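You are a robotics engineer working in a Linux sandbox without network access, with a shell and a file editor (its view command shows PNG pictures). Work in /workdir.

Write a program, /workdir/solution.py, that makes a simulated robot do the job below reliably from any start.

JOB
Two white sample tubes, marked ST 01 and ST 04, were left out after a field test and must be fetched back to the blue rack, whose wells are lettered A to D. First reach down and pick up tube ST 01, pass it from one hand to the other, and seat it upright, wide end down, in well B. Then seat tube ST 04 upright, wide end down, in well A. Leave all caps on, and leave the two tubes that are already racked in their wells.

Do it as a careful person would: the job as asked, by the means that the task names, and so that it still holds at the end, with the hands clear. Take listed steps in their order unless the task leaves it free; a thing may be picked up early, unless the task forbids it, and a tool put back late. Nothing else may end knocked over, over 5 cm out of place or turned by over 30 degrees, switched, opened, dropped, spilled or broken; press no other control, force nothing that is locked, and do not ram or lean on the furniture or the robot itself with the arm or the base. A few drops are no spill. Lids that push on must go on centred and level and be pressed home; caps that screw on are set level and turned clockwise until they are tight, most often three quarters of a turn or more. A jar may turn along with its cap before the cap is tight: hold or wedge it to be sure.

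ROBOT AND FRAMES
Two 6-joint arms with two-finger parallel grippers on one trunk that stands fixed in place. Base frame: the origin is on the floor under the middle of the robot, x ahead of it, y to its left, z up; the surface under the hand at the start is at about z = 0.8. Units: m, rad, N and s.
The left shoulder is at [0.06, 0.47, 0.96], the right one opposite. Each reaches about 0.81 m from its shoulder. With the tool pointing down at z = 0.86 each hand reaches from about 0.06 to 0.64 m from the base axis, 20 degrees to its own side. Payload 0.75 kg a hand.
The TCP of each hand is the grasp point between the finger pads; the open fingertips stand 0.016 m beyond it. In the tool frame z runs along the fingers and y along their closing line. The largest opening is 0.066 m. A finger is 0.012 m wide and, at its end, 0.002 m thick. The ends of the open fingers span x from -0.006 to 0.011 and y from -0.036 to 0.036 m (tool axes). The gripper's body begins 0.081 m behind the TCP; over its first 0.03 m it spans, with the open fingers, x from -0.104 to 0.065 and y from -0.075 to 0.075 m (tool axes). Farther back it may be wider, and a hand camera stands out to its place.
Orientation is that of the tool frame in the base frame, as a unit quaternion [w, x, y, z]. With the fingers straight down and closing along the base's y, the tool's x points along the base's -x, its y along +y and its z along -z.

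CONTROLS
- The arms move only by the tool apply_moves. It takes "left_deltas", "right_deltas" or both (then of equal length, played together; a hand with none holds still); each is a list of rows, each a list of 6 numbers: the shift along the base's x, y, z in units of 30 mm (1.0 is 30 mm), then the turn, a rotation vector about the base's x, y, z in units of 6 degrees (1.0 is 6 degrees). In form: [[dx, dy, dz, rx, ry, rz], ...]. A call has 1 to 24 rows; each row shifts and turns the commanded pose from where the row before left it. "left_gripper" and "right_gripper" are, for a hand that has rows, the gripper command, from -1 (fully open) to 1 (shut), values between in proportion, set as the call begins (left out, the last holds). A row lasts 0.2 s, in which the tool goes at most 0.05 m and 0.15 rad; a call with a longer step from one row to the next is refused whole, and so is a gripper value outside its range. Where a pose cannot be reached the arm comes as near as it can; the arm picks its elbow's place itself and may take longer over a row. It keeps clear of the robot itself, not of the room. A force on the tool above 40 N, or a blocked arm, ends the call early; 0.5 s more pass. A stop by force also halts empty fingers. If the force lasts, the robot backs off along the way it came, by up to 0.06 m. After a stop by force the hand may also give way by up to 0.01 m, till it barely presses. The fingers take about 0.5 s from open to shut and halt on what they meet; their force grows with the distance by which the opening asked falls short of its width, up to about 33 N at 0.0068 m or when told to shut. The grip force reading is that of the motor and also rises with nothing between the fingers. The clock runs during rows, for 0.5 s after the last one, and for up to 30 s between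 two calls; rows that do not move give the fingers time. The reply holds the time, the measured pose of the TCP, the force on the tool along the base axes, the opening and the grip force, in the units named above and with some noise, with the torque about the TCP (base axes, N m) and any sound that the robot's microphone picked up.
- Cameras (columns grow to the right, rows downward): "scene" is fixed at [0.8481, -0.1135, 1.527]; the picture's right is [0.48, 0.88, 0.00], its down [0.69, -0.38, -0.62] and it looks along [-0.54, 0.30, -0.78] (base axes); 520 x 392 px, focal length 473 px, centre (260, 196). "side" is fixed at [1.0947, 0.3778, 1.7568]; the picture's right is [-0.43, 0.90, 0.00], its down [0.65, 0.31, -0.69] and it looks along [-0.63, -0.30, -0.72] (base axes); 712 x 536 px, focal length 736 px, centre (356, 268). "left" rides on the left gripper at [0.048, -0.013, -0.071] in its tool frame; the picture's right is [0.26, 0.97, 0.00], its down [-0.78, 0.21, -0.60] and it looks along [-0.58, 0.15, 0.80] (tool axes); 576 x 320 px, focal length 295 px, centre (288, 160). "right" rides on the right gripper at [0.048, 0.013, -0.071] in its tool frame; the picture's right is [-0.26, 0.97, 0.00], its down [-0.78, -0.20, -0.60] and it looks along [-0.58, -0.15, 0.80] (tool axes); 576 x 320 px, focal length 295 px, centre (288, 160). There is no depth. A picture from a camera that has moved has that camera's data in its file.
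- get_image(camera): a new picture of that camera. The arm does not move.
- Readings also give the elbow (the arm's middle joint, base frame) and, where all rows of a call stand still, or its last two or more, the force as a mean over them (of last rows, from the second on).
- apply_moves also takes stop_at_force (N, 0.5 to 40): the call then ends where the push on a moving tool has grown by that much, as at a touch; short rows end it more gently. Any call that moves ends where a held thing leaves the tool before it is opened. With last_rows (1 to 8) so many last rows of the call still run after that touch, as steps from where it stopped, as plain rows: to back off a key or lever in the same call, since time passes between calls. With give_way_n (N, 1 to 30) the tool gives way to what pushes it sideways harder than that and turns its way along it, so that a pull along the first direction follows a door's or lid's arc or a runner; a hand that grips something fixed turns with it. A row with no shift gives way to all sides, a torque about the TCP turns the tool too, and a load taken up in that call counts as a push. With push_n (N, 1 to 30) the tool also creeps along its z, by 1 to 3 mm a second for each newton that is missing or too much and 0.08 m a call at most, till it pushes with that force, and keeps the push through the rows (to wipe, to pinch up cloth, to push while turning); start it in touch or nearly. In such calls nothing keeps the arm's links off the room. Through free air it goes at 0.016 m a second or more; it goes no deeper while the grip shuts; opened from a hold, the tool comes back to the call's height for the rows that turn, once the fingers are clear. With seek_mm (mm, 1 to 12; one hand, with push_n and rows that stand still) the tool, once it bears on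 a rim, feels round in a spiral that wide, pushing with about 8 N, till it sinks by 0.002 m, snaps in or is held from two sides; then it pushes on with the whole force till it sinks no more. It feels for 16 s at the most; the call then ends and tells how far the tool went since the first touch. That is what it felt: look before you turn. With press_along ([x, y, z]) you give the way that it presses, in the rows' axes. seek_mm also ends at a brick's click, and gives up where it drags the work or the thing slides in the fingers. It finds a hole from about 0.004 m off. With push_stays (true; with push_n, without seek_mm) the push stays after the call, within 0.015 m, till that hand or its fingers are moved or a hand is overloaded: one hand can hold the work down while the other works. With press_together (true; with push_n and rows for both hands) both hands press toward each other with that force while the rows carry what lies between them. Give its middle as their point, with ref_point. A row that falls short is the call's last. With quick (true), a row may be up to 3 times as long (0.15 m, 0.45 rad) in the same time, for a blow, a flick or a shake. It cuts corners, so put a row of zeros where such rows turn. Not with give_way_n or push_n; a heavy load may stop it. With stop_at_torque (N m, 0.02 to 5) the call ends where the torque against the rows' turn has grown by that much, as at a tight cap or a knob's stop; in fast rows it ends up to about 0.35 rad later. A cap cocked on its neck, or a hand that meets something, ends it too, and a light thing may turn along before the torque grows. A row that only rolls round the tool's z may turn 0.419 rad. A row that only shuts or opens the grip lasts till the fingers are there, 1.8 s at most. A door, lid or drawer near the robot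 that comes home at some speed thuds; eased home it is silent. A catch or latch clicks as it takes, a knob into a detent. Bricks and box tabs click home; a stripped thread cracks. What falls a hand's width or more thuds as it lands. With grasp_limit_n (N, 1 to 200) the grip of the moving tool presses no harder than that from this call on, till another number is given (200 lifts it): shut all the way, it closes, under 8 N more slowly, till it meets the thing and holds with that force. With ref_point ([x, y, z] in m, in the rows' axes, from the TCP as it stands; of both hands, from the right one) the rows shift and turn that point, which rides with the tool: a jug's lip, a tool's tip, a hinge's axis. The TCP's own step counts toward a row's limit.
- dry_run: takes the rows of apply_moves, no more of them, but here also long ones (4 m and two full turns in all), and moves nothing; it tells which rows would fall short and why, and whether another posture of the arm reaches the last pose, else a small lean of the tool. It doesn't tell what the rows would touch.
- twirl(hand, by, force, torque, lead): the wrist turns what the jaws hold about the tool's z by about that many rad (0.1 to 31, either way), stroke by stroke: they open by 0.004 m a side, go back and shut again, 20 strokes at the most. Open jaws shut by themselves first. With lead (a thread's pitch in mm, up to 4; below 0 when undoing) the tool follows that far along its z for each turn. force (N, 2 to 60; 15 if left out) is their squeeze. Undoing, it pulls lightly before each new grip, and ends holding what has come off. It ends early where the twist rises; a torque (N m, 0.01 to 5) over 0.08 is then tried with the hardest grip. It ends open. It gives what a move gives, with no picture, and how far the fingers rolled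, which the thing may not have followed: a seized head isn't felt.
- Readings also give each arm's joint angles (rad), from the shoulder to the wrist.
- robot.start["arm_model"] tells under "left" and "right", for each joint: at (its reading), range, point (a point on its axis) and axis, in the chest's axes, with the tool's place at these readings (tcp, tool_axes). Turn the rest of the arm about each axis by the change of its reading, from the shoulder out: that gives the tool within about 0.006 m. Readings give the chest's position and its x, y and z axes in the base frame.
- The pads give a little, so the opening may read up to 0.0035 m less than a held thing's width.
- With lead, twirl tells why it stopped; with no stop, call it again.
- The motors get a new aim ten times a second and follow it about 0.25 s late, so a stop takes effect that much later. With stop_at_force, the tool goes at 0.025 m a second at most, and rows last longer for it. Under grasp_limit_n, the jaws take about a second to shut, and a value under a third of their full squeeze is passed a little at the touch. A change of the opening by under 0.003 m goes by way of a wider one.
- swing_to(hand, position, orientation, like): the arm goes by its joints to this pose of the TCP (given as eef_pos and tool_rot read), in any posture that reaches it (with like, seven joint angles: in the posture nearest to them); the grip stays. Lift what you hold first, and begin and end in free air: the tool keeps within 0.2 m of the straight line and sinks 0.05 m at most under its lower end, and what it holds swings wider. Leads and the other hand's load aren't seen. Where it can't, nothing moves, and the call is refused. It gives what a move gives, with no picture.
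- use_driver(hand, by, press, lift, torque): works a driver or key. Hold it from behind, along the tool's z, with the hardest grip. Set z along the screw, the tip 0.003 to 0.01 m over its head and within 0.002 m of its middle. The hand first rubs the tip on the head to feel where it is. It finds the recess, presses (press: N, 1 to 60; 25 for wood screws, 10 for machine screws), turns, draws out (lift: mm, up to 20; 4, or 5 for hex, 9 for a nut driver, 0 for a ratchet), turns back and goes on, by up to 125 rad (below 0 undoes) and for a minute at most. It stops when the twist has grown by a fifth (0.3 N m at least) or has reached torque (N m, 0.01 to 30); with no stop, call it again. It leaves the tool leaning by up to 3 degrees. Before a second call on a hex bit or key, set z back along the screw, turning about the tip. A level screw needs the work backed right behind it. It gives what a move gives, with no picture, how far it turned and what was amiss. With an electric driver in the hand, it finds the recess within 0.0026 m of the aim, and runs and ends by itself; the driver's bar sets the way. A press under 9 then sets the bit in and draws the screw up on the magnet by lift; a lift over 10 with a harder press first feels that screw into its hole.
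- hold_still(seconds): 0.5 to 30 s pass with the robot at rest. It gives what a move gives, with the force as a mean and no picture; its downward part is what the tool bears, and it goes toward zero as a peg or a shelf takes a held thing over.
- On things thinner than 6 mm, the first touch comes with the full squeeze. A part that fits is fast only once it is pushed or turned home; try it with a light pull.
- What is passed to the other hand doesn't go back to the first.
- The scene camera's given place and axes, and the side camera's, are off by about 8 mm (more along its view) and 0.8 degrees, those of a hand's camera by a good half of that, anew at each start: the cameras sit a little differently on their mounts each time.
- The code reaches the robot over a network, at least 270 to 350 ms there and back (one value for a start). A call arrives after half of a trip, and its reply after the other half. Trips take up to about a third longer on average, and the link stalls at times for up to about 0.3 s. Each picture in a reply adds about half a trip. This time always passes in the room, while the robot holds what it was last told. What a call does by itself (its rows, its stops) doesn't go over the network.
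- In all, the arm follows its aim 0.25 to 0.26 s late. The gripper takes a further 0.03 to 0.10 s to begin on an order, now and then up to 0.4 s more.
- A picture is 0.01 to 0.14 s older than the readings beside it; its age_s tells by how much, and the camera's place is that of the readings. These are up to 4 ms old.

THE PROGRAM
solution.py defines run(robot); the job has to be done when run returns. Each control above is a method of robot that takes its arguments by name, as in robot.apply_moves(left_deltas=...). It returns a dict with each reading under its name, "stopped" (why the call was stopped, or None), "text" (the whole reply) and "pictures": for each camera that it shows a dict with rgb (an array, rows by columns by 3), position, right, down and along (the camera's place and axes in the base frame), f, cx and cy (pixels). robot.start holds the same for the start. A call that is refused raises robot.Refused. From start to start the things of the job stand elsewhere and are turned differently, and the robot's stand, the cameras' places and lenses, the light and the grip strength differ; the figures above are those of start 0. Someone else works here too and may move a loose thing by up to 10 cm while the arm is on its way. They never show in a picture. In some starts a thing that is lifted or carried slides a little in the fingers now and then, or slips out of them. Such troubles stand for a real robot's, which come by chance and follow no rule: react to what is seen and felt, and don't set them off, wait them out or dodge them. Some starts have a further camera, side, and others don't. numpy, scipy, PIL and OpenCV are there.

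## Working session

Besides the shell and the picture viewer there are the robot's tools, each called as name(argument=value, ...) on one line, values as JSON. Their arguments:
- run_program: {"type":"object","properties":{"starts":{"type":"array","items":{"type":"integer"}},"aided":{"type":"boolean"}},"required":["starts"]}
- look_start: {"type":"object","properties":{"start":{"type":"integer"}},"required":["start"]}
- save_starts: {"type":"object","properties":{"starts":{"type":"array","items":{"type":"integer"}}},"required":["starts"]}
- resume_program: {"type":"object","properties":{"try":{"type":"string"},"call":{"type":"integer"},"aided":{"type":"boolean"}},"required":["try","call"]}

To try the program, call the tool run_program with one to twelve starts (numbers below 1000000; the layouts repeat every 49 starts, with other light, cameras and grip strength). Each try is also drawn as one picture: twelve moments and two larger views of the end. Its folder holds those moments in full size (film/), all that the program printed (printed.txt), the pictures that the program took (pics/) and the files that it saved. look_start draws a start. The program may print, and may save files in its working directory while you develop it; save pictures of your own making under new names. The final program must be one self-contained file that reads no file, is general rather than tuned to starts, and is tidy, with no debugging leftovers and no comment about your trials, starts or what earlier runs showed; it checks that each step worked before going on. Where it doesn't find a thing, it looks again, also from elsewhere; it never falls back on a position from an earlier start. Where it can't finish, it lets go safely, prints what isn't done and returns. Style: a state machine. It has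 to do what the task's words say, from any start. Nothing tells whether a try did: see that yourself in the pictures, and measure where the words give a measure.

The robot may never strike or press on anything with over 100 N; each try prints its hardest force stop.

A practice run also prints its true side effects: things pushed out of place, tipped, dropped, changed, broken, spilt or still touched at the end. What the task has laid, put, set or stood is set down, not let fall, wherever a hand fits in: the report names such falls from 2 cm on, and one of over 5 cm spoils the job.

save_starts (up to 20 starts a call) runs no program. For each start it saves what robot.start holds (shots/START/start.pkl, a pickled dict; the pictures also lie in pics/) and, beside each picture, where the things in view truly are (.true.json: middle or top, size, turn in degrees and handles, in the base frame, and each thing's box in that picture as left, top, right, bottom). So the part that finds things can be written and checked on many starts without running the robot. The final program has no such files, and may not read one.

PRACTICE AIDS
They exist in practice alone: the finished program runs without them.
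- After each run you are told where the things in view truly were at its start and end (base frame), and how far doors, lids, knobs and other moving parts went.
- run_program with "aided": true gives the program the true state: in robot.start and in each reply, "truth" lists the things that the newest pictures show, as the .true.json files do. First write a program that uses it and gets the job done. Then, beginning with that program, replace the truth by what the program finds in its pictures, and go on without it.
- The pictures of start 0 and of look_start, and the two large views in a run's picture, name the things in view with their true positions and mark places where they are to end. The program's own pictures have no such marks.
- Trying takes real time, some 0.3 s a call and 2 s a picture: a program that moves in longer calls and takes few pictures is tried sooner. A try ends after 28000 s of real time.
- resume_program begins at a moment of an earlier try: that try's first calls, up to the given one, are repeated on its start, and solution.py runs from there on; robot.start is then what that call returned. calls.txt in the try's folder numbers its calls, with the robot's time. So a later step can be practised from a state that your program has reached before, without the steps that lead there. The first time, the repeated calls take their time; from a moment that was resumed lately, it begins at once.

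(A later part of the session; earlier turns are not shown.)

```bash
cd /workdir; cat dev/p0_base.py dev/p1_vision.py
```

```text
"""Fetches the sample tubes ST 01 and ST 04 back to wells B and A of the blue rack.

Things are found by fitting models of them to the pictures, and every camera is tied to the
rack. The hands hold a tube from the side and correct their own errors from what they see.
"""
import contextlib
import copy
import enum
import itertools

import cv2
import numpy as np
from scipy.ndimage import gaussian_filter, gaussian_filter1d, maximum_filter, maximum_filter1d
from scipy.spatial.distance import cdist
from scipy.spatial.transform import Rotation

UP = np.array([0.0, 0.0, 1.0])
TABLE_Z = 0.8
WORK_AREA = np.array([[0.16, -0.55], [0.88, 0.62]])  # the part of the table that the hands can reach
DEG = np.pi / 180
RANDOM = np.random.default_rng(0)


class Setback(Exception):
    """A step did not work; the job has to take stock before it goes on."""


# --------------------------------------------------------------------- geometry

def length(v):
    return np.linalg.norm(v, axis=-1)


def unit(v):
    return v / np.maximum(length(v)[..., None], 1e-12)


def turn(vector):
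    return Rotation.from_rotvec(vector).as_matrix()


def turn_vector(matrix):
    return Rotation.from_matrix(matrix).as_rotvec()


def about(axis, angle):
    """Rotation matrices about the x (0), y (1) or z (2) axis."""
    i, j = (axis + 1) % 3, (axis + 2) % 3
    matrix = np.zeros(np.shape(angle) + (3, 3))
    matrix[..., axis, axis] = 1
    matrix[..., i, i] = matrix[..., j, j] = np.cos(angle)
    matrix[..., j, i], matrix[..., i, j] = np.sin(angle), -np.sin(angle)
    return matrix


def transposed(matrix):
    return np.swapaxes(matrix, -1, -2)


def angle_between(a, b):
    return np.arctan2(length(np.cross(a, b)), (a * b).sum(-1))


def swing(a, b):
    """The least rotation that takes direction a to direction b."""
    return turn(unit(np.cross(a, b)) * angle_between(a, b))


def ramp(value, full):
    return np.clip(value / full, 0.0, 1.0)


def within_work_area(points):
    return ((points[..., :2] > WORK_AREA[0]) & (points[..., :2] < WORK_AREA[1])).all(-1)


def table_grid(pitch, height):
    """Rows and columns of points that cover the work area at this height."""
    x, y = np.mgrid[slice(*WORK_AREA[:, 0], pitch), slice(*WORK_AREA[:, 1], pitch)]
    return np.dstack([x, y, np.full(x.shape, TABLE_Z + height)])


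class Pose:
    """A rigid frame, or a row of them: position p and axes R (as columns)."""

    def __init__(self, p=(0, 0, 0), R=np.eye(3)):
        rows = np.broadcast_shapes(np.shape(p)[:-1], np.shape(R)[:-2])
        self.p, self.R = p + np.zeros(rows + (3,)), R + np.zeros(rows + (3, 3))

    def __matmul__(self, other):
        return Pose(self.p + (self.R @ other.p[..., None])[..., 0], self.R @ other.R)

    def __getitem__(self, rows):
        return Pose(self.p[rows], self.R[rows])

    @property
    def axis(self):
        return self.R[..., 2]

    def inverse(self):
        return Pose(R=transposed(self.R)) @ Pose(-self.p)

    def point(self, local):
        """These local points in the base frame; a row of frames gives a set of points each."""
        return np.asarray(local) @ transposed(self.R) + (self.p if self.p.ndim == 1 else self.p[:, None])

    def local(self, points):
        return self.inverse().point(points)

    def at(self, height):
        """The point at this height on the frame's z axis."""
        return self.p + np.multiply.outer(height, self.axis)

    def shifted(self, offset):
        return Pose(self.p + offset, self.R)

    def nudged(self, step, pivot):
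        """Turned by step[3:] about the pivot, then shifted by step[:3]."""
        return Pose(pivot + step[..., :3], turn(step[..., 3:])) @ self.shifted(-pivot)

    def step_to(self, other):
        """The shift and turn from this pose to the other."""
        return np.concatenate([other.p - self.p, turn_vector(other.R @ transposed(self.R))], -1)


def lining_up(a, b):
    """The least motion that takes the origin and z axis of pose a to those of pose b."""
    return Pose(b.p, swing(a.axis, b.axis)) @ Pose(-a.p)


def rod(a, b, radius, count):
    """A row of spheres (x, y, z, radius) from a to b."""
    return np.insert(np.linspace(a, b, count, axis=-2), 3, radius, -1)


def placed(pose, spheres):
    return np.insert(pose.point(spheres[:, :3]), 3, spheres[:, 3], -1)


def subsets(items):
    """All choices from these items, the fullest first."""
    return [chosen for count in range(len(items), 0, -1) for chosen in itertools.combinations(items, count)]


def anneal(score, start, spread, rounds=6, count=300):
    """Random search for the best score near a start; score takes rows of parameters."""
    best, spread = np.array(start, float), np.array(spread, float)
    for _ in range(rounds):
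        trials = best + RANDOM.normal(size=(count, len(best))) * spread
        trials[0] = best
        scores = score(trials)
        best = trials[np.argmax(scores)]
        spread *= 0.65
    return best, scores.max()

# -------------------------------------------------------------------- pictures

BRIGHTER = np.ones(3) / 3
LESS_BLUE = np.array([0.8, 0.2, -0.5])
ANY_CHANGE = np.zeros(3)


class View:
    """A picture, its camera's pose, a mask of the pixels that show the room, and the hand, if any, that took it."""

    def __init__(self, picture, hand=None):
        self.hand = hand
        rgb = np.asarray(picture["rgb"], np.float32)[..., :3]
        self.image = np.dstack([rgb, np.ones(rgb.shape[:2], np.float32)])
        self.camera = Pose(picture["position"], Rotation.from_matrix(np.column_stack(
            [picture["right"], picture["down"], picture["along"]])).as_matrix())
        self.f = picture["f"]
        self.centre = np.array([picture["cx"], picture["cy"]]) - 0.5

    def project(self, points):
        q = self.camera.local(points)
        return q[..., :2] / np.maximum(q[..., 2:], 1e-4) * self.f + self.centre

    def rays(self, pixels):
        return unit(np.insert((pixels - self.centre) / self.f, 2, 1.0, -1)) @ self.camera.R.T

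    def pixel_size(self, point):
        return max(self.camera.local(point)[2], 0.02) / self.f

    def sample(self, pixels):
        """The colours at these pixels, and whether each is in sight."""
        flat = np.clip(pixels.reshape(-1, 2), -9, 9999).astype(np.float32)
        padded = np.pad(flat, ((0, -len(flat) % 512), (0, 0))).reshape(-1, 512, 2)
        found = cv2.remap(self.image, padded, None, cv2.INTER_LINEAR).reshape(-1, 4)
        found = found[:len(flat)].reshape(*pixels.shape[:-1], 4)
        return found[..., :3], found[..., 3] > 0.99

    def look(self, points):
        return self.sample(self.project(points))

    def hide(self, corners, margin=0):
        """Masks the convex body with these corners."""
        corners = corners[self.camera.local(corners)[:, 2] > 0.005]
        if len(corners) > 2:
            hull = cv2.convexHull(self.project(corners).round().astype(np.int32))
            mask = np.zeros(self.image.shape[:2], np.uint8)
            cv2.fillConvexPoly(mask, hull, 1)
            cv2.polylines(mask, [hull], True, 1, 2 * margin + 1)
            self.image[mask > 0, 3] = 0

    def without(self, spheres, target):
        """A copy in which those spheres are masked that are nearer than the target point."""
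        view = copy.copy(self)
        mask = np.ones(self.image.shape[:2], np.uint8)
        nearer = length(spheres[:, :3] - self.camera.p) < length(target - self.camera.p)
        for sphere in spheres[nearer & (self.camera.local(spheres[:, :3])[:, 2] > 2 * spheres[:, 3])]:
            cv2.circle(mask, self.project(sphere[:3]).round().astype(int).tolist(),
                       int(sphere[3] / self.pixel_size(sphere[:3])), 0, -1)
        view.image = np.dstack([self.image[..., :3], self.image[..., 3] * mask])
        return view


class Edges:
    """Short stretches of a model's edges, each with the colour change expected across it."""
    STEPS = np.linspace(0.1, 0.9, 7)

    def __init__(self):
        self.points, self.across, self.change = [], [], []

    def add(self, points, across, change):
        self.points.append(points)
        self.across.append(np.broadcast_to(across, points.shape))
        self.change.append(change)

    def line(self, a, b, across, change, pieces=1):
        for i in range(pieces):
            self.add(a + np.outer((i + self.STEPS) / pieces, b - a), across, change)

    def arc(self, centre, first, second, radius, span, change, across=None):
        angles = span[0] + self.STEPS * (span[1] - span[0])
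        radial = np.outer(np.cos(angles), first) + np.outer(np.sin(angles), second)
        self.add(centre + radius * radial, radial if across is None else across, change)

    def drop(self, is_hidden):
        keep = ~is_hidden(np.array(self.points)).any(1)
        self.points, self.across, self.change = (
            list(itertools.compress(part, keep)) for part in (self.points, self.across, self.change))


def measure_edges(view, edges, pivot, offsets, blur):
    """Per stretch in sight: the edge strength at each pixel offset across it, and the
    pixels that it travels per unit of shift and of turn about the pivot."""
    points, across, change = map(np.array, (edges.points, edges.across, edges.change))
    if not len(points):
        return np.zeros((0, len(offsets))), np.zeros((0, 6))
    pixels = view.project(points)
    normals = unit(np.gradient(pixels, axis=1))[..., ::-1] * [1, -1]
    outward = view.project(points + 1e-4 * across) - pixels
    normals *= np.sign((normals * outward).sum((1, 2)))[:, None, None]
    colours, seen = view.sample(pixels[:, :, None] + normals[:, :, None] * offsets[:, None])
    clear = seen.all(1)
    pitch = offsets[1] - offsets[0]
    slope = gaussian_filter1d(colours.mean(1), blur / pitch, axis=1, order=1, mode="nearest") / pitch
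    strength = np.where(change.any(1)[:, None], np.maximum(np.einsum("ntc,nc->nt", slope, change), 0),
                        np.sqrt((slope ** 2).mean(2)))
    blind = maximum_filter1d(~clear, int(4 / pitch) + 1, axis=1)
    strength[blind] = 0
    middle = len(Edges.STEPS) // 2
    centre, normal = points[:, middle], normals[:, middle]
    shift = np.stack([((view.project(centre + 1e-5 * e) - pixels[:, middle]) * normal).sum(1) / 1e-5
                      for e in np.eye(3)], 1)
    usable = ~blind[:, len(offsets) // 2] & (view.camera.local(centre)[:, 2] > 0.02)
    return strength[usable], np.hstack([shift, np.cross(centre - pivot, shift)])[usable]


class Fit:
    """A fitted pose, with how many of its edges were in sight and how many were found."""

    def __init__(self, pose, in_sight=0, found=0):
        self.pose, self.in_sight, self.found = pose, in_sight, found
        self.likeness = self.merit = 0
        self.support = found / max(in_sight, 1)


def fit_edges(views, model, pose, anchor, slack, prior=None, reaches=(5, 3, 2)):
    """Moves a model until its edges lie on those of the pictures.

    model(pose, view) gives its Edges. The anchor is the model's point about which it is
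    turned; slack (6 x 6) is the covariance of that point's shift and turn from the prior pose.
    """
    prior = prior or pose
    stiffness = np.linalg.inv(slack)
    fit = Fit(pose)
    for reach in reaches:
        pivot = pose.point(anchor)
        offsets = np.arange(-reach - 3, reach + 3.1, 0.5)
        strength, motion = (np.vstack(part) for part in zip(
            *(measure_edges(view, model(pose, view), pivot, offsets, max(0.8, reach / 5)) for view in views)))
        if len(motion) < 6:
            return Fit(pose)
        drift = (prior @ Pose(anchor)).step_to(pose @ Pose(anchor))
        merit = strength / (strength + 10)
        rows = np.arange(len(motion))
        basis = np.linalg.cholesky(np.linalg.inv(stiffness + motion.T @ motion * 8 / len(rows) / reach ** 2))

        def score(trials):
            steps = trials @ basis.T
            places = np.clip((steps @ motion.T - offsets[0]) * 2, 0, len(offsets) - 1).round().astype(int)
            return merit[rows, places].sum(1) - 0.1 * ((steps + drift) @ stiffness * (steps + drift)).sum(1)

        step = basis @ anneal(score, np.zeros(6), np.ones(6), count=600)[0] if reach > 2 else np.zeros(6)
        before, here, after = strength[:, :-2], strength[:, 1:-1], strength[:, 2:]
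        peaks = (here > before) & (here >= after) & (np.minimum(before, after) > 0)
        places = offsets[1:-1] + 0.25 * (after - before) / np.maximum(2 * here - before - after, 1e-6)
        for _ in range(4):
            misses = places - (motion @ step)[:, None]
            weights = peaks * merit[:, 1:-1] / (1 + (misses / 0.8) ** 2) ** 2
            best = weights.argmax(1)
            weight = weights[rows, best] / 0.35 ** 2
            normal = stiffness + motion.T @ (motion * weight[:, None])
            step = np.linalg.solve(normal, motion.T @ (weight * places[rows, best]) - stiffness @ drift)
        pose = pose.nudged(step, pivot)
        found = peaks[rows, best] & (np.abs(misses[rows, best]) < 1) & (here[rows, best] > 3)
        fit = Fit(pose, len(rows), int(found.sum()))
    return fit


def slack_of(shift, tilt):
    return np.diag(np.r_[np.broadcast_to(shift, 3), np.broadcast_to(tilt, 3)] ** 2)


def facing(points, axes, camera):
    """Directions square to an axis: toward the camera, and sideways to it."""
    toward = camera - points
    toward = unit(toward - (toward * axes).sum(-1, keepdims=True) * axes)
    return toward, np.cross(axes, toward)


def add_outline(edges, view, centre, axis, radius, heights, change, pieces=1):
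    """Adds both outlines of a cylinder."""
    toward, side = facing(centre, axis, view.camera.p)
    lean = min(radius / max((view.camera.p - centre) @ toward, radius), 0.9)
    for sign in (-1, 1):
        out = lean * toward + sign * np.sqrt(1 - lean ** 2) * side
        low, high = (centre + h * axis + radius * out for h in heights)
        edges.line(low, high, out, change, pieces)


# ---------------------------------------------------------------------- fingers

def finger_outline(side, opening):
    """A finger's outline as its hand's camera sees it, in the tool frame."""
    outline = np.array([[0.0130, 0.0088, -0.002], [0.0092, 0.0015, 0.016], [0.0080, -0.0002, 0.016],
                        [-0.0005, -0.0002, 0.016], [-0.0067, 0.0014, -0.002]])
    return (outline + [0, opening / 2, 0]) * [1, side, 1]


def finger_corners(side, opening):
    """Corners of a wedge that encloses a finger, in the tool frame."""
    corners = np.array([(x, y, z) for z, xs, ys in ((0.016, (-0.001, 0.010), (0, 0.002)),
                                                    (-0.045, (-0.022, 0.027), (0, 0.024)))
                        for x in xs for y in ys])
    return (corners + [0, opening / 2, 0]) * [1, side, 1]


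def fit_fingers(view, tool, opening):
    """Finds the tool frame from the dark outline of the open fingers."""
    def model(pose, _):
        edges = Edges()
        for side in (-1, 1):
            a, b, c, d, e = pose.point(finger_outline(side, opening))
< truncated lines 367-393 >
...cap.

TUBE_LENGTH = 0.195
FOOT_RADIUS = 0.0205
SHAFT_RADIUS = 0.0095
CAP_RADIUS = 0.011
TUBE_MIDDLE, DARK_BAND = 0.125, 0.17
# Height and radius of the places by which a tube is known.
TUBE_SPOTS = np.array([
    (0.058, 0.0145), (0.081, 0.0100),                                       # collar, brown band
    (0.096, 0.0095), (0.111, 0.0095), (0.126, 0.0095), (0.141, 0.0095), (0.156, 0.0095),  # shaft
    (0.168, 0.0090), (0.187, 0.0110)])                                      # dark band, cap
TUBE_MARKS = np.outer([0.06, 0.18], UP)
TUBE_SPHERES = np.vstack([rod((0, 0, 0.012), (0, 0, 0.012), FOOT_RADIUS + 0.002, 1),
                          rod((0, 0, 0.035), (0, 0, 0.055), 0.016, 2), rod((0, 0, 0.075), (0, 0, 0.186), 0.012, 9)])


def tube_pose(middle, axis, like=None):
    axis, like = unit(axis), like or Pose()
    return Pose(middle - TUBE_MIDDLE * axis, swing(like.axis, axis) @ like.R)


def tube_likeness(view, middles, axes):
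    """How much the picture looks like a tube at each of these places: 0 to 1."""
    toward, side = (v[:, None, None] for v in facing(middles, axes, view.camera.p))
    heights, radii = TUBE_SPOTS.T[:, :, None, None]
    lateral = np.array([-1.4, -0.55, 0, 0.55, 1.4])[:, None]
    forward = np.sqrt(np.maximum(1 - lateral ** 2, 0))
    colours, seen = view.look(middles[:, None, None] + (heights - TUBE_MIDDLE) * axes[:, None, None]
                              + radii * (lateral * side + forward * toward))
    logs = np.log(colours + 20)
    light = logs.mean(-1)[:, :, 1:4]
    shown = seen[:, :, 1:4].all(-1)

    def step(bright, dark, full):
        contrast = np.clip((light[:, bright] - light[:, dark]) / full, -1, 1)
        return np.where(shown[:, bright] & shown[:, dark], (contrast.mean(1) + contrast.min(1)) / 2, 0.3)

    bands = step(6, 7, 0.5) + step(8, 7, 0.5) + step(2, 1, 0.3) + 0.7 * step(0, 1, 0.3)
    outline = np.abs(logs[:, :, [0, 4]] - logs[:, :, [1, 3]]).max(-1)
    outline = np.where(seen[:, :, [0, 4]] & seen[:, :, [1, 3]], ramp(outline, 0.25), 0.3).mean(1).min(1)
    shaft = light[:, 2:7].max(-1)
    both = shown[:, 2:6] & shown[:, 3:7]
    uneven = np.where(both, ramp(np.abs(np.diff(shaft)), 0.4), 0.3).mean(1)
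    tint = np.where(shown[:, 2:7], ramp(np.ptp(logs[:, 2:7, 1:4], axis=-1).min(-1), 0.5), 0.3).mean(1)
    murky = np.where(shown[:, 2:7], ramp(np.log(130) - shaft, 0.8), 0.2).mean(1)
    return (bands + 2 * outline - 2 * uneven - tint - 2 * murky) / 5.7


def tube_edges(pose, view):
    edges = Edges()
    for radius, heights, pieces in ((0.0137, (0.018, 0.046), 2), (0.0145, (0.053, 0.063), 1),
                                    (0.0101, (0.076, 0.088), 1), (SHAFT_RADIUS, (0.090, 0.162), 5),
                                    (0.0088, (0.167, 0.175), 1), (CAP_RADIUS, (0.179, 0.192), 1)):
        add_outline(edges, view, pose.p, pose.axis, radius, heights, ANY_CHANGE, pieces)
    toward, side = facing(pose.at(TUBE_MIDDLE), pose.axis, view.camera.p)
    eye = pose.local(view.camera.p)[2]
    rings = [(0.0890, SHAFT_RADIUS, BRIGHTER), (0.1630, SHAFT_RADIUS, -BRIGHTER), (0.0522, 0.0135, BRIGHTER),
             (0.1775, CAP_RADIUS if eye > 0.1775 else 0.0088, BRIGHTER)]
    for (height, radius, change), span in itertools.product(rings, ((-0.9, 0), (0, 0.9))):
        edges.arc(pose.at(height), toward, side, radius, span, change, pose.axis)
    if eye > 0:
        for start in np.arange(-4, 4) * 0.45:
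            edges.arc(pose.p, toward, side, FOOT_RADIUS, (start, start + 0.45), ANY_CHANGE)
    return edges


def fit_tube(views, middle, axis, slack, prior=None):
    """Fits a tube from a rough place; gives the fit, with its likeness and its merit in all."""
    def likeness(middles, axes):
        return np.mean([tube_likeness(view, middles, unit(axes)) for view in views], 0)

    spread = np.minimum(np.sqrt(np.diag(slack)), np.r_[[0.003] * 3, [3 * DEG] * 3])
    best, _ = anneal(lambda x: likeness(x[:, :3], x[:, 3:]), np.r_[middle, axis], spread, rounds=4, count=150)
    reach = int(np.clip(0.004 / min(view.pixel_size(middle) for view in views), 3, 12))
    fit = fit_edges(views, tube_edges, tube_pose(best[:3], best[3:], prior), TUBE_MIDDLE * UP, slack,
                    prior or tube_pose(middle, axis), (reach, 3, 2))
    fit.likeness = likeness(fit.pose.at(TUBE_MIDDLE)[None], fit.pose.axis[None])[0]
    fit.merit = fit.likeness + fit.support
    return fit


def search_tubes(view, middles, axes, slack, most):
    """The tubes that a picture shows at or near any of the given trial places."""
    within = view.look(middles + 0.03 * axes)[1] | view.look(middles - 0.03 * axes)[1]
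    middles, axes = middles[within], axes[within]
    scores = np.zeros(len(middles))
    for i in range(0, len(middles), 4000):
        scores[i:i + 4000] = tube_likeness(view, middles[i:i + 4000], axes[i:i + 4000])
    fits = []
    while len(fits) < most and scores.max(initial=0) > 0.3:
        i = np.argmax(scores)
        fits.append(fit_tube([view], middles[i], axes[i], slack))
        sight = unit(middles[i] - view.camera.p)
        scores[length(np.cross(middles - middles[i], sight)) < 0.015] = -1
    return [fit for fit in fits if fit.merit > 1.35 and fit.support > 0.7 and fit.found > 15]


def standing_tubes(view):
    """The fits of the tubes that a view shows upright on the table."""
    unsure = 0.008 if view.hand else 0
    middles = table_grid(0.004, TUBE_MIDDLE).reshape(-1, 3)
    middles += RANDOM.normal(size=(len(middles), 1)) * unsure * UP
    axes = unit(UP + RANDOM.normal(size=middles.shape) * unsure * 3)
    fits = search_tubes(view, middles, axes, slack_of((0.01, 0.01, 0.003 + unsure), 0.7 * DEG + 3 * unsure), 7)
    for fit in fits:
        fit.pose = Pose((*fit.pose.at(TUBE_MIDDLE)[:2], TABLE_Z))
    return fits


def fallen_tubes(view):
    """The fits of the tubes that a view shows lying or leaning, sought round its darkest spots."""
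    grid = table_grid(0.002, 0.012)
    colours, seen = view.look(grid)
    light = np.log(colours.mean(-1) + 20)
    darkness = seen * (gaussian_filter(light, 6) - gaussian_filter(light, 2))
    peaks = np.argsort(-darkness * (darkness == maximum_filter(darkness, 7)), axis=None)[:60]
    fits = []
    for leaning in (False, True):
        count = 80000 if leaning else 20000
        rises = RANDOM.uniform(-15, 80, count) * DEG if leaning else np.full(count, -3 * DEG)
        axes = (about(2, RANDOM.uniform(-np.pi, np.pi, count)) @ about(1, -rises))[..., 0]
        heights = np.maximum(FOOT_RADIUS * np.cos(rises) + DARK_BAND * np.sin(rises), 0.011)
        heights += TABLE_Z + leaning * RANDOM.uniform(0, WELL_RIM, count)
        rays = grid.reshape(-1, 3)[RANDOM.choice(peaks, count)] + RANDOM.normal(0, 0.002, (count, 3)) - view.camera.p
        bands = view.camera.p + rays * ((heights - view.camera.p[2]) / rays[:, 2])[:, None]
        slack = slack_of(0.02, 5 * DEG) if leaning else slack_of((0.01, 0.01, 0.008 if view.hand else 0.002), 2 * DEG)
        for fit in search_tubes(view, bands + (TUBE_MIDDLE - DARK_BAND) * axes, axes, slack, 4):
            fit.merit -= 0.1 * leaning
            fits.append(fit)
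    return fits


def track_tube(views, expected, shift, tilt):
    """The tube within about this shift and tilt of where it is expected, or None."""
    slack = slack_of(shift, tilt)
    draws = RANDOM.normal(size=(8000, 6)) * 1.2
    middles = expected.at(TUBE_MIDDLE) + draws[:, :3] * shift
    axes = unit(expected.axis + draws[:, 3:] * tilt)
    scores = np.mean([tube_likeness(view, middles, axes) for view in views], 0) - 0.005 * (draws ** 2).sum(1)
    fits = [fit_tube(views, expected.at(TUBE_MIDDLE), expected.axis, slack, expected)]
    for _ in range(3):
        i = np.argmax(scores)
        fits.append(fit_tube(views, middles[i], axes[i], slack, expected))
        scores[length(middles - middles[i]) < np.max(shift) / 2] = -9

    def surprise(pose):
        return (length((pose.at(TUBE_MIDDLE) - expected.at(TUBE_MIDDLE)) / shift) ** 2
                + length((pose.axis - expected.axis) / tilt) ** 2)

    best = max(fits, key=lambda fit: fit.merit + 0.01 * fit.found - 0.02 * surprise(fit.pose))
    if len(views) > 1:
        borne_out = best.merit > 0.95 and sum(shows_tube(view, best.pose) for view in views) > 1
    else:
        borne_out = best.merit > 1.05 and best.support > 0.6 and best.found >= 8
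    return best if borne_out else None


def shows_tube(view, pose):
    """Whether a picture bears out a tube in just this pose."""
    fit = fit_edges([view], tube_edges, pose, TUBE_MIDDLE * UP, slack_of(0.0005, 0.3 * DEG), reaches=(2,))
    return fit.found >= 9 and fit.support > 0.6


# ------------------------------------------------------------------------- rack
# The rack's frame lies on the table amid the wells, with y toward A and the letters at -x.

WELL_Y = {"A": 0.099, "B": 0.033, "C": -0.033, "D": -0.099}
OCCUPIED = ["C", "D"]
WELL_FLOOR, WELL_RIM = 0.008, 0.038
WELL_DEPTH = WELL_RIM - WELL_FLOOR
WELL_RADIUS, WALL_RADIUS = 0.0239, 0.0272
PLATE = np.array([(-0.0453, -0.1344), (0.037, -0.1344), (0.037, 0.1344), (-0.0453, 0.1344)])
RACK_MARKS = np.array([(0, 0.1, 0.03), (0, -0.1, 0.03), (0.03, 0, 0)])
RACK_SPHERES = np.vstack([rod((x, -0.115, 0.015), (x, 0.115, 0.015), 0.026, 9) for x in (-0.016, 0.012)])


def well_pose(rack, letter):
    return rack @ Pose([0, WELL_Y[letter], WELL_FLOOR])


def rack_gap(a, b):
    """How far apart two poses of the rack are."""
    return length(a.point(RACK_MARKS) - b.point(RACK_MARKS)).max()


def blueness(colours):
    return ramp((colours[..., 2] - colours[..., 0]) / (colours[..., 2] + colours[..., 0] + 20) - 0.12, 0.15)


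def rack_likeness(view, poses):
    """How much the picture looks like the rack in each of these poses: 0 to 1."""
    def rectangle(margin):
        corners = PLATE + np.sign(PLATE) * margin
        return np.vstack([np.linspace(corners[i - 1], corners[i], 6 + 6 * (i % 2 == 0), endpoint=False)
                          for i in range(4)])

    rims = [(0.02 * np.cos(a), y + 0.02 * np.sin(a), WELL_RIM) for y in WELL_Y.values() for a in range(6)]
    inside = np.vstack([np.insert(rectangle(-0.006), 2, WELL_FLOOR, 1), rims])
    outside = np.insert(np.vstack([rectangle(0.008), rectangle(0.025)]), 2, 0.004, 1)
    total = 0
    for points, sign in ((inside, 1), (outside, -1)):
        colours, seen = view.look(poses.point(points))
        total = total + np.where(seen, sign * (blueness(colours) - 0.5), 0).mean(1)
    return total


def rack_edges(pose, view):
    edges = Edges()
    x, y = pose.R[:, 0], pose.R[:, 1]
    eye = pose.local(view.camera.p)
    for well in WELL_Y.values():
        centre = pose.point([0, well, WELL_RIM])
        toward, side = facing(centre, pose.axis, view.camera.p)
        for start in np.arange(-6, 6) * np.pi / 6:
            span = (start, start + np.pi / 6)
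            near = abs(start + np.pi / 12) < np.pi / 2
            edges.arc(centre, toward, side, WELL_RADIUS, span, BRIGHTER)
            edges.arc(centre, toward, side, WALL_RADIUS, span, -BRIGHTER if near else ANY_CHANGE)
        add_outline(edges, view, pose.point([0, well, 0]), pose.axis, WALL_RADIUS, (0.012, 0.034), ANY_CHANGE)
    for a, b in zip(PLATE, np.roll(PLATE, -1, 0)):
        out = unit(np.array([b[1] - a[1], a[0] - b[0]]))
        faces_camera = (eye[:2] - a) @ out > 0
        for height, change in (((0.0076, -BRIGHTER), (0.0017, LESS_BLUE)) if faces_camera
                               else ((0.0076, LESS_BLUE),)):
            edges.line(pose.point([*a, height]), pose.point([*b, height]), out[0] * x + out[1] * y, change,
                       round(np.linalg.norm(b - a) / 0.027))

    def behind_a_wall(points):
        local = pose.local(points)
        sight = (eye - local) / np.maximum(eye[2] - local[..., 2:], 1e-3)
        rises = np.maximum(WELL_RIM - local[..., 2:], 0) * np.linspace(0.1, 1, 8)
        passing = local[..., None, :2] + rises[..., None] * sight[..., None, :2]
        distance = np.min([np.hypot(passing[..., 0], passing[..., 1] - well) for well in WELL_Y.values()], 0)
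        return (distance.min(-1) < WALL_RADIUS - 0.0005) & (local[..., 2] < WELL_RIM - 0.004)

    edges.drop(behind_a_wall)
    return edges


def hide_near_wall(view, well):
    """Masks the part of a well's wall that lies between the camera and a tube in the well."""
    toward, side = facing(well.p, well.axis, view.camera.p)
    for start in np.arange(-3, 3) * np.pi / 6:
        view.hide(np.array([well.at(height) + radius * (np.cos(a) * toward + np.sin(a) * side)
                            for a in (start, start + np.pi / 6) for radius in (WELL_RADIUS, WALL_RADIUS)
                            for height in (-WELL_FLOOR, WELL_DEPTH)]), 1)


def fit_rack(view, rack, pivot, shift, tilt):
    """The rack as a picture shows it, within about this shift, and this tilt about the pivot,
    of where it is expected; None if it is not there."""
    spread = np.sqrt(np.diag(slack_of(shift, tilt)))

    def score(steps):
        return rack_likeness(view, rack.nudged(steps, pivot)) - 0.004 * ((steps / spread) ** 2).sum(1)

    reach, fits = int(np.clip(0.008 / view.pixel_size(rack.p), 4, 12)), []
    for rounds in (0, 7, 7):
        step = anneal(score, np.zeros(6), spread, rounds, 400)[0] if rounds else np.zeros(6)
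        fit = fit_edges([view], rack_edges, rack.nudged(step, pivot), rack.local(pivot), slack_of(shift, tilt), rack,
                        (reach, 4, 3, 2))
        if fit.support > 0.55 and fit.found > 18 and rack_likeness(view, fit.pose[None]) > 0.15:
            fits.append(fit)
            if fit.support > 0.8:
                break
    return max(fits, key=lambda fit: fit.found * fit.support, default=None)


def search_rack(view):
    """The rack anywhere on the table: its fits, each way round and a well farther either way, with their merits."""
    rows, columns = np.nonzero(blueness(view.image) * view.image[..., 3] > 0.9)
    rays = view.rays(np.column_stack([columns, rows]))
    rays = rays[rays[:, 2] < -0.1]
    places = view.camera.p + rays * ((TABLE_Z + 0.02 - view.camera.p[2]) / rays[:, 2:])
    places = places[within_work_area(places)]
    if len(places) < 50:
        return []
    trials = Pose(places[RANDOM.integers(len(places), size=8000)] - 0.02 * UP,
                  about(2, RANDOM.uniform(-np.pi / 2, np.pi / 2, 8000)))
    best = trials[np.argmax(rack_likeness(view, trials))]
    fits = []
    for half_turn, along in itertools.product((0, np.pi), (-0.066, 0, 0.066)):
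        trial = best @ Pose((0, along, 0), about(2, half_turn))
        fit = fit_rack(view, trial, trial.p, (0.015, 0.015, 0.008), (DEG, DEG, 6 * DEG))
        if fit:
            middles = np.array([well_pose(fit.pose, letter).at(TUBE_MIDDLE) for letter in OCCUPIED])
            fit.merit = fit.found * fit.support + 40 * tube_likeness(view, middles, np.tile(UP, (2, 1))).sum()
            fits.append(fit)
    return fits
```

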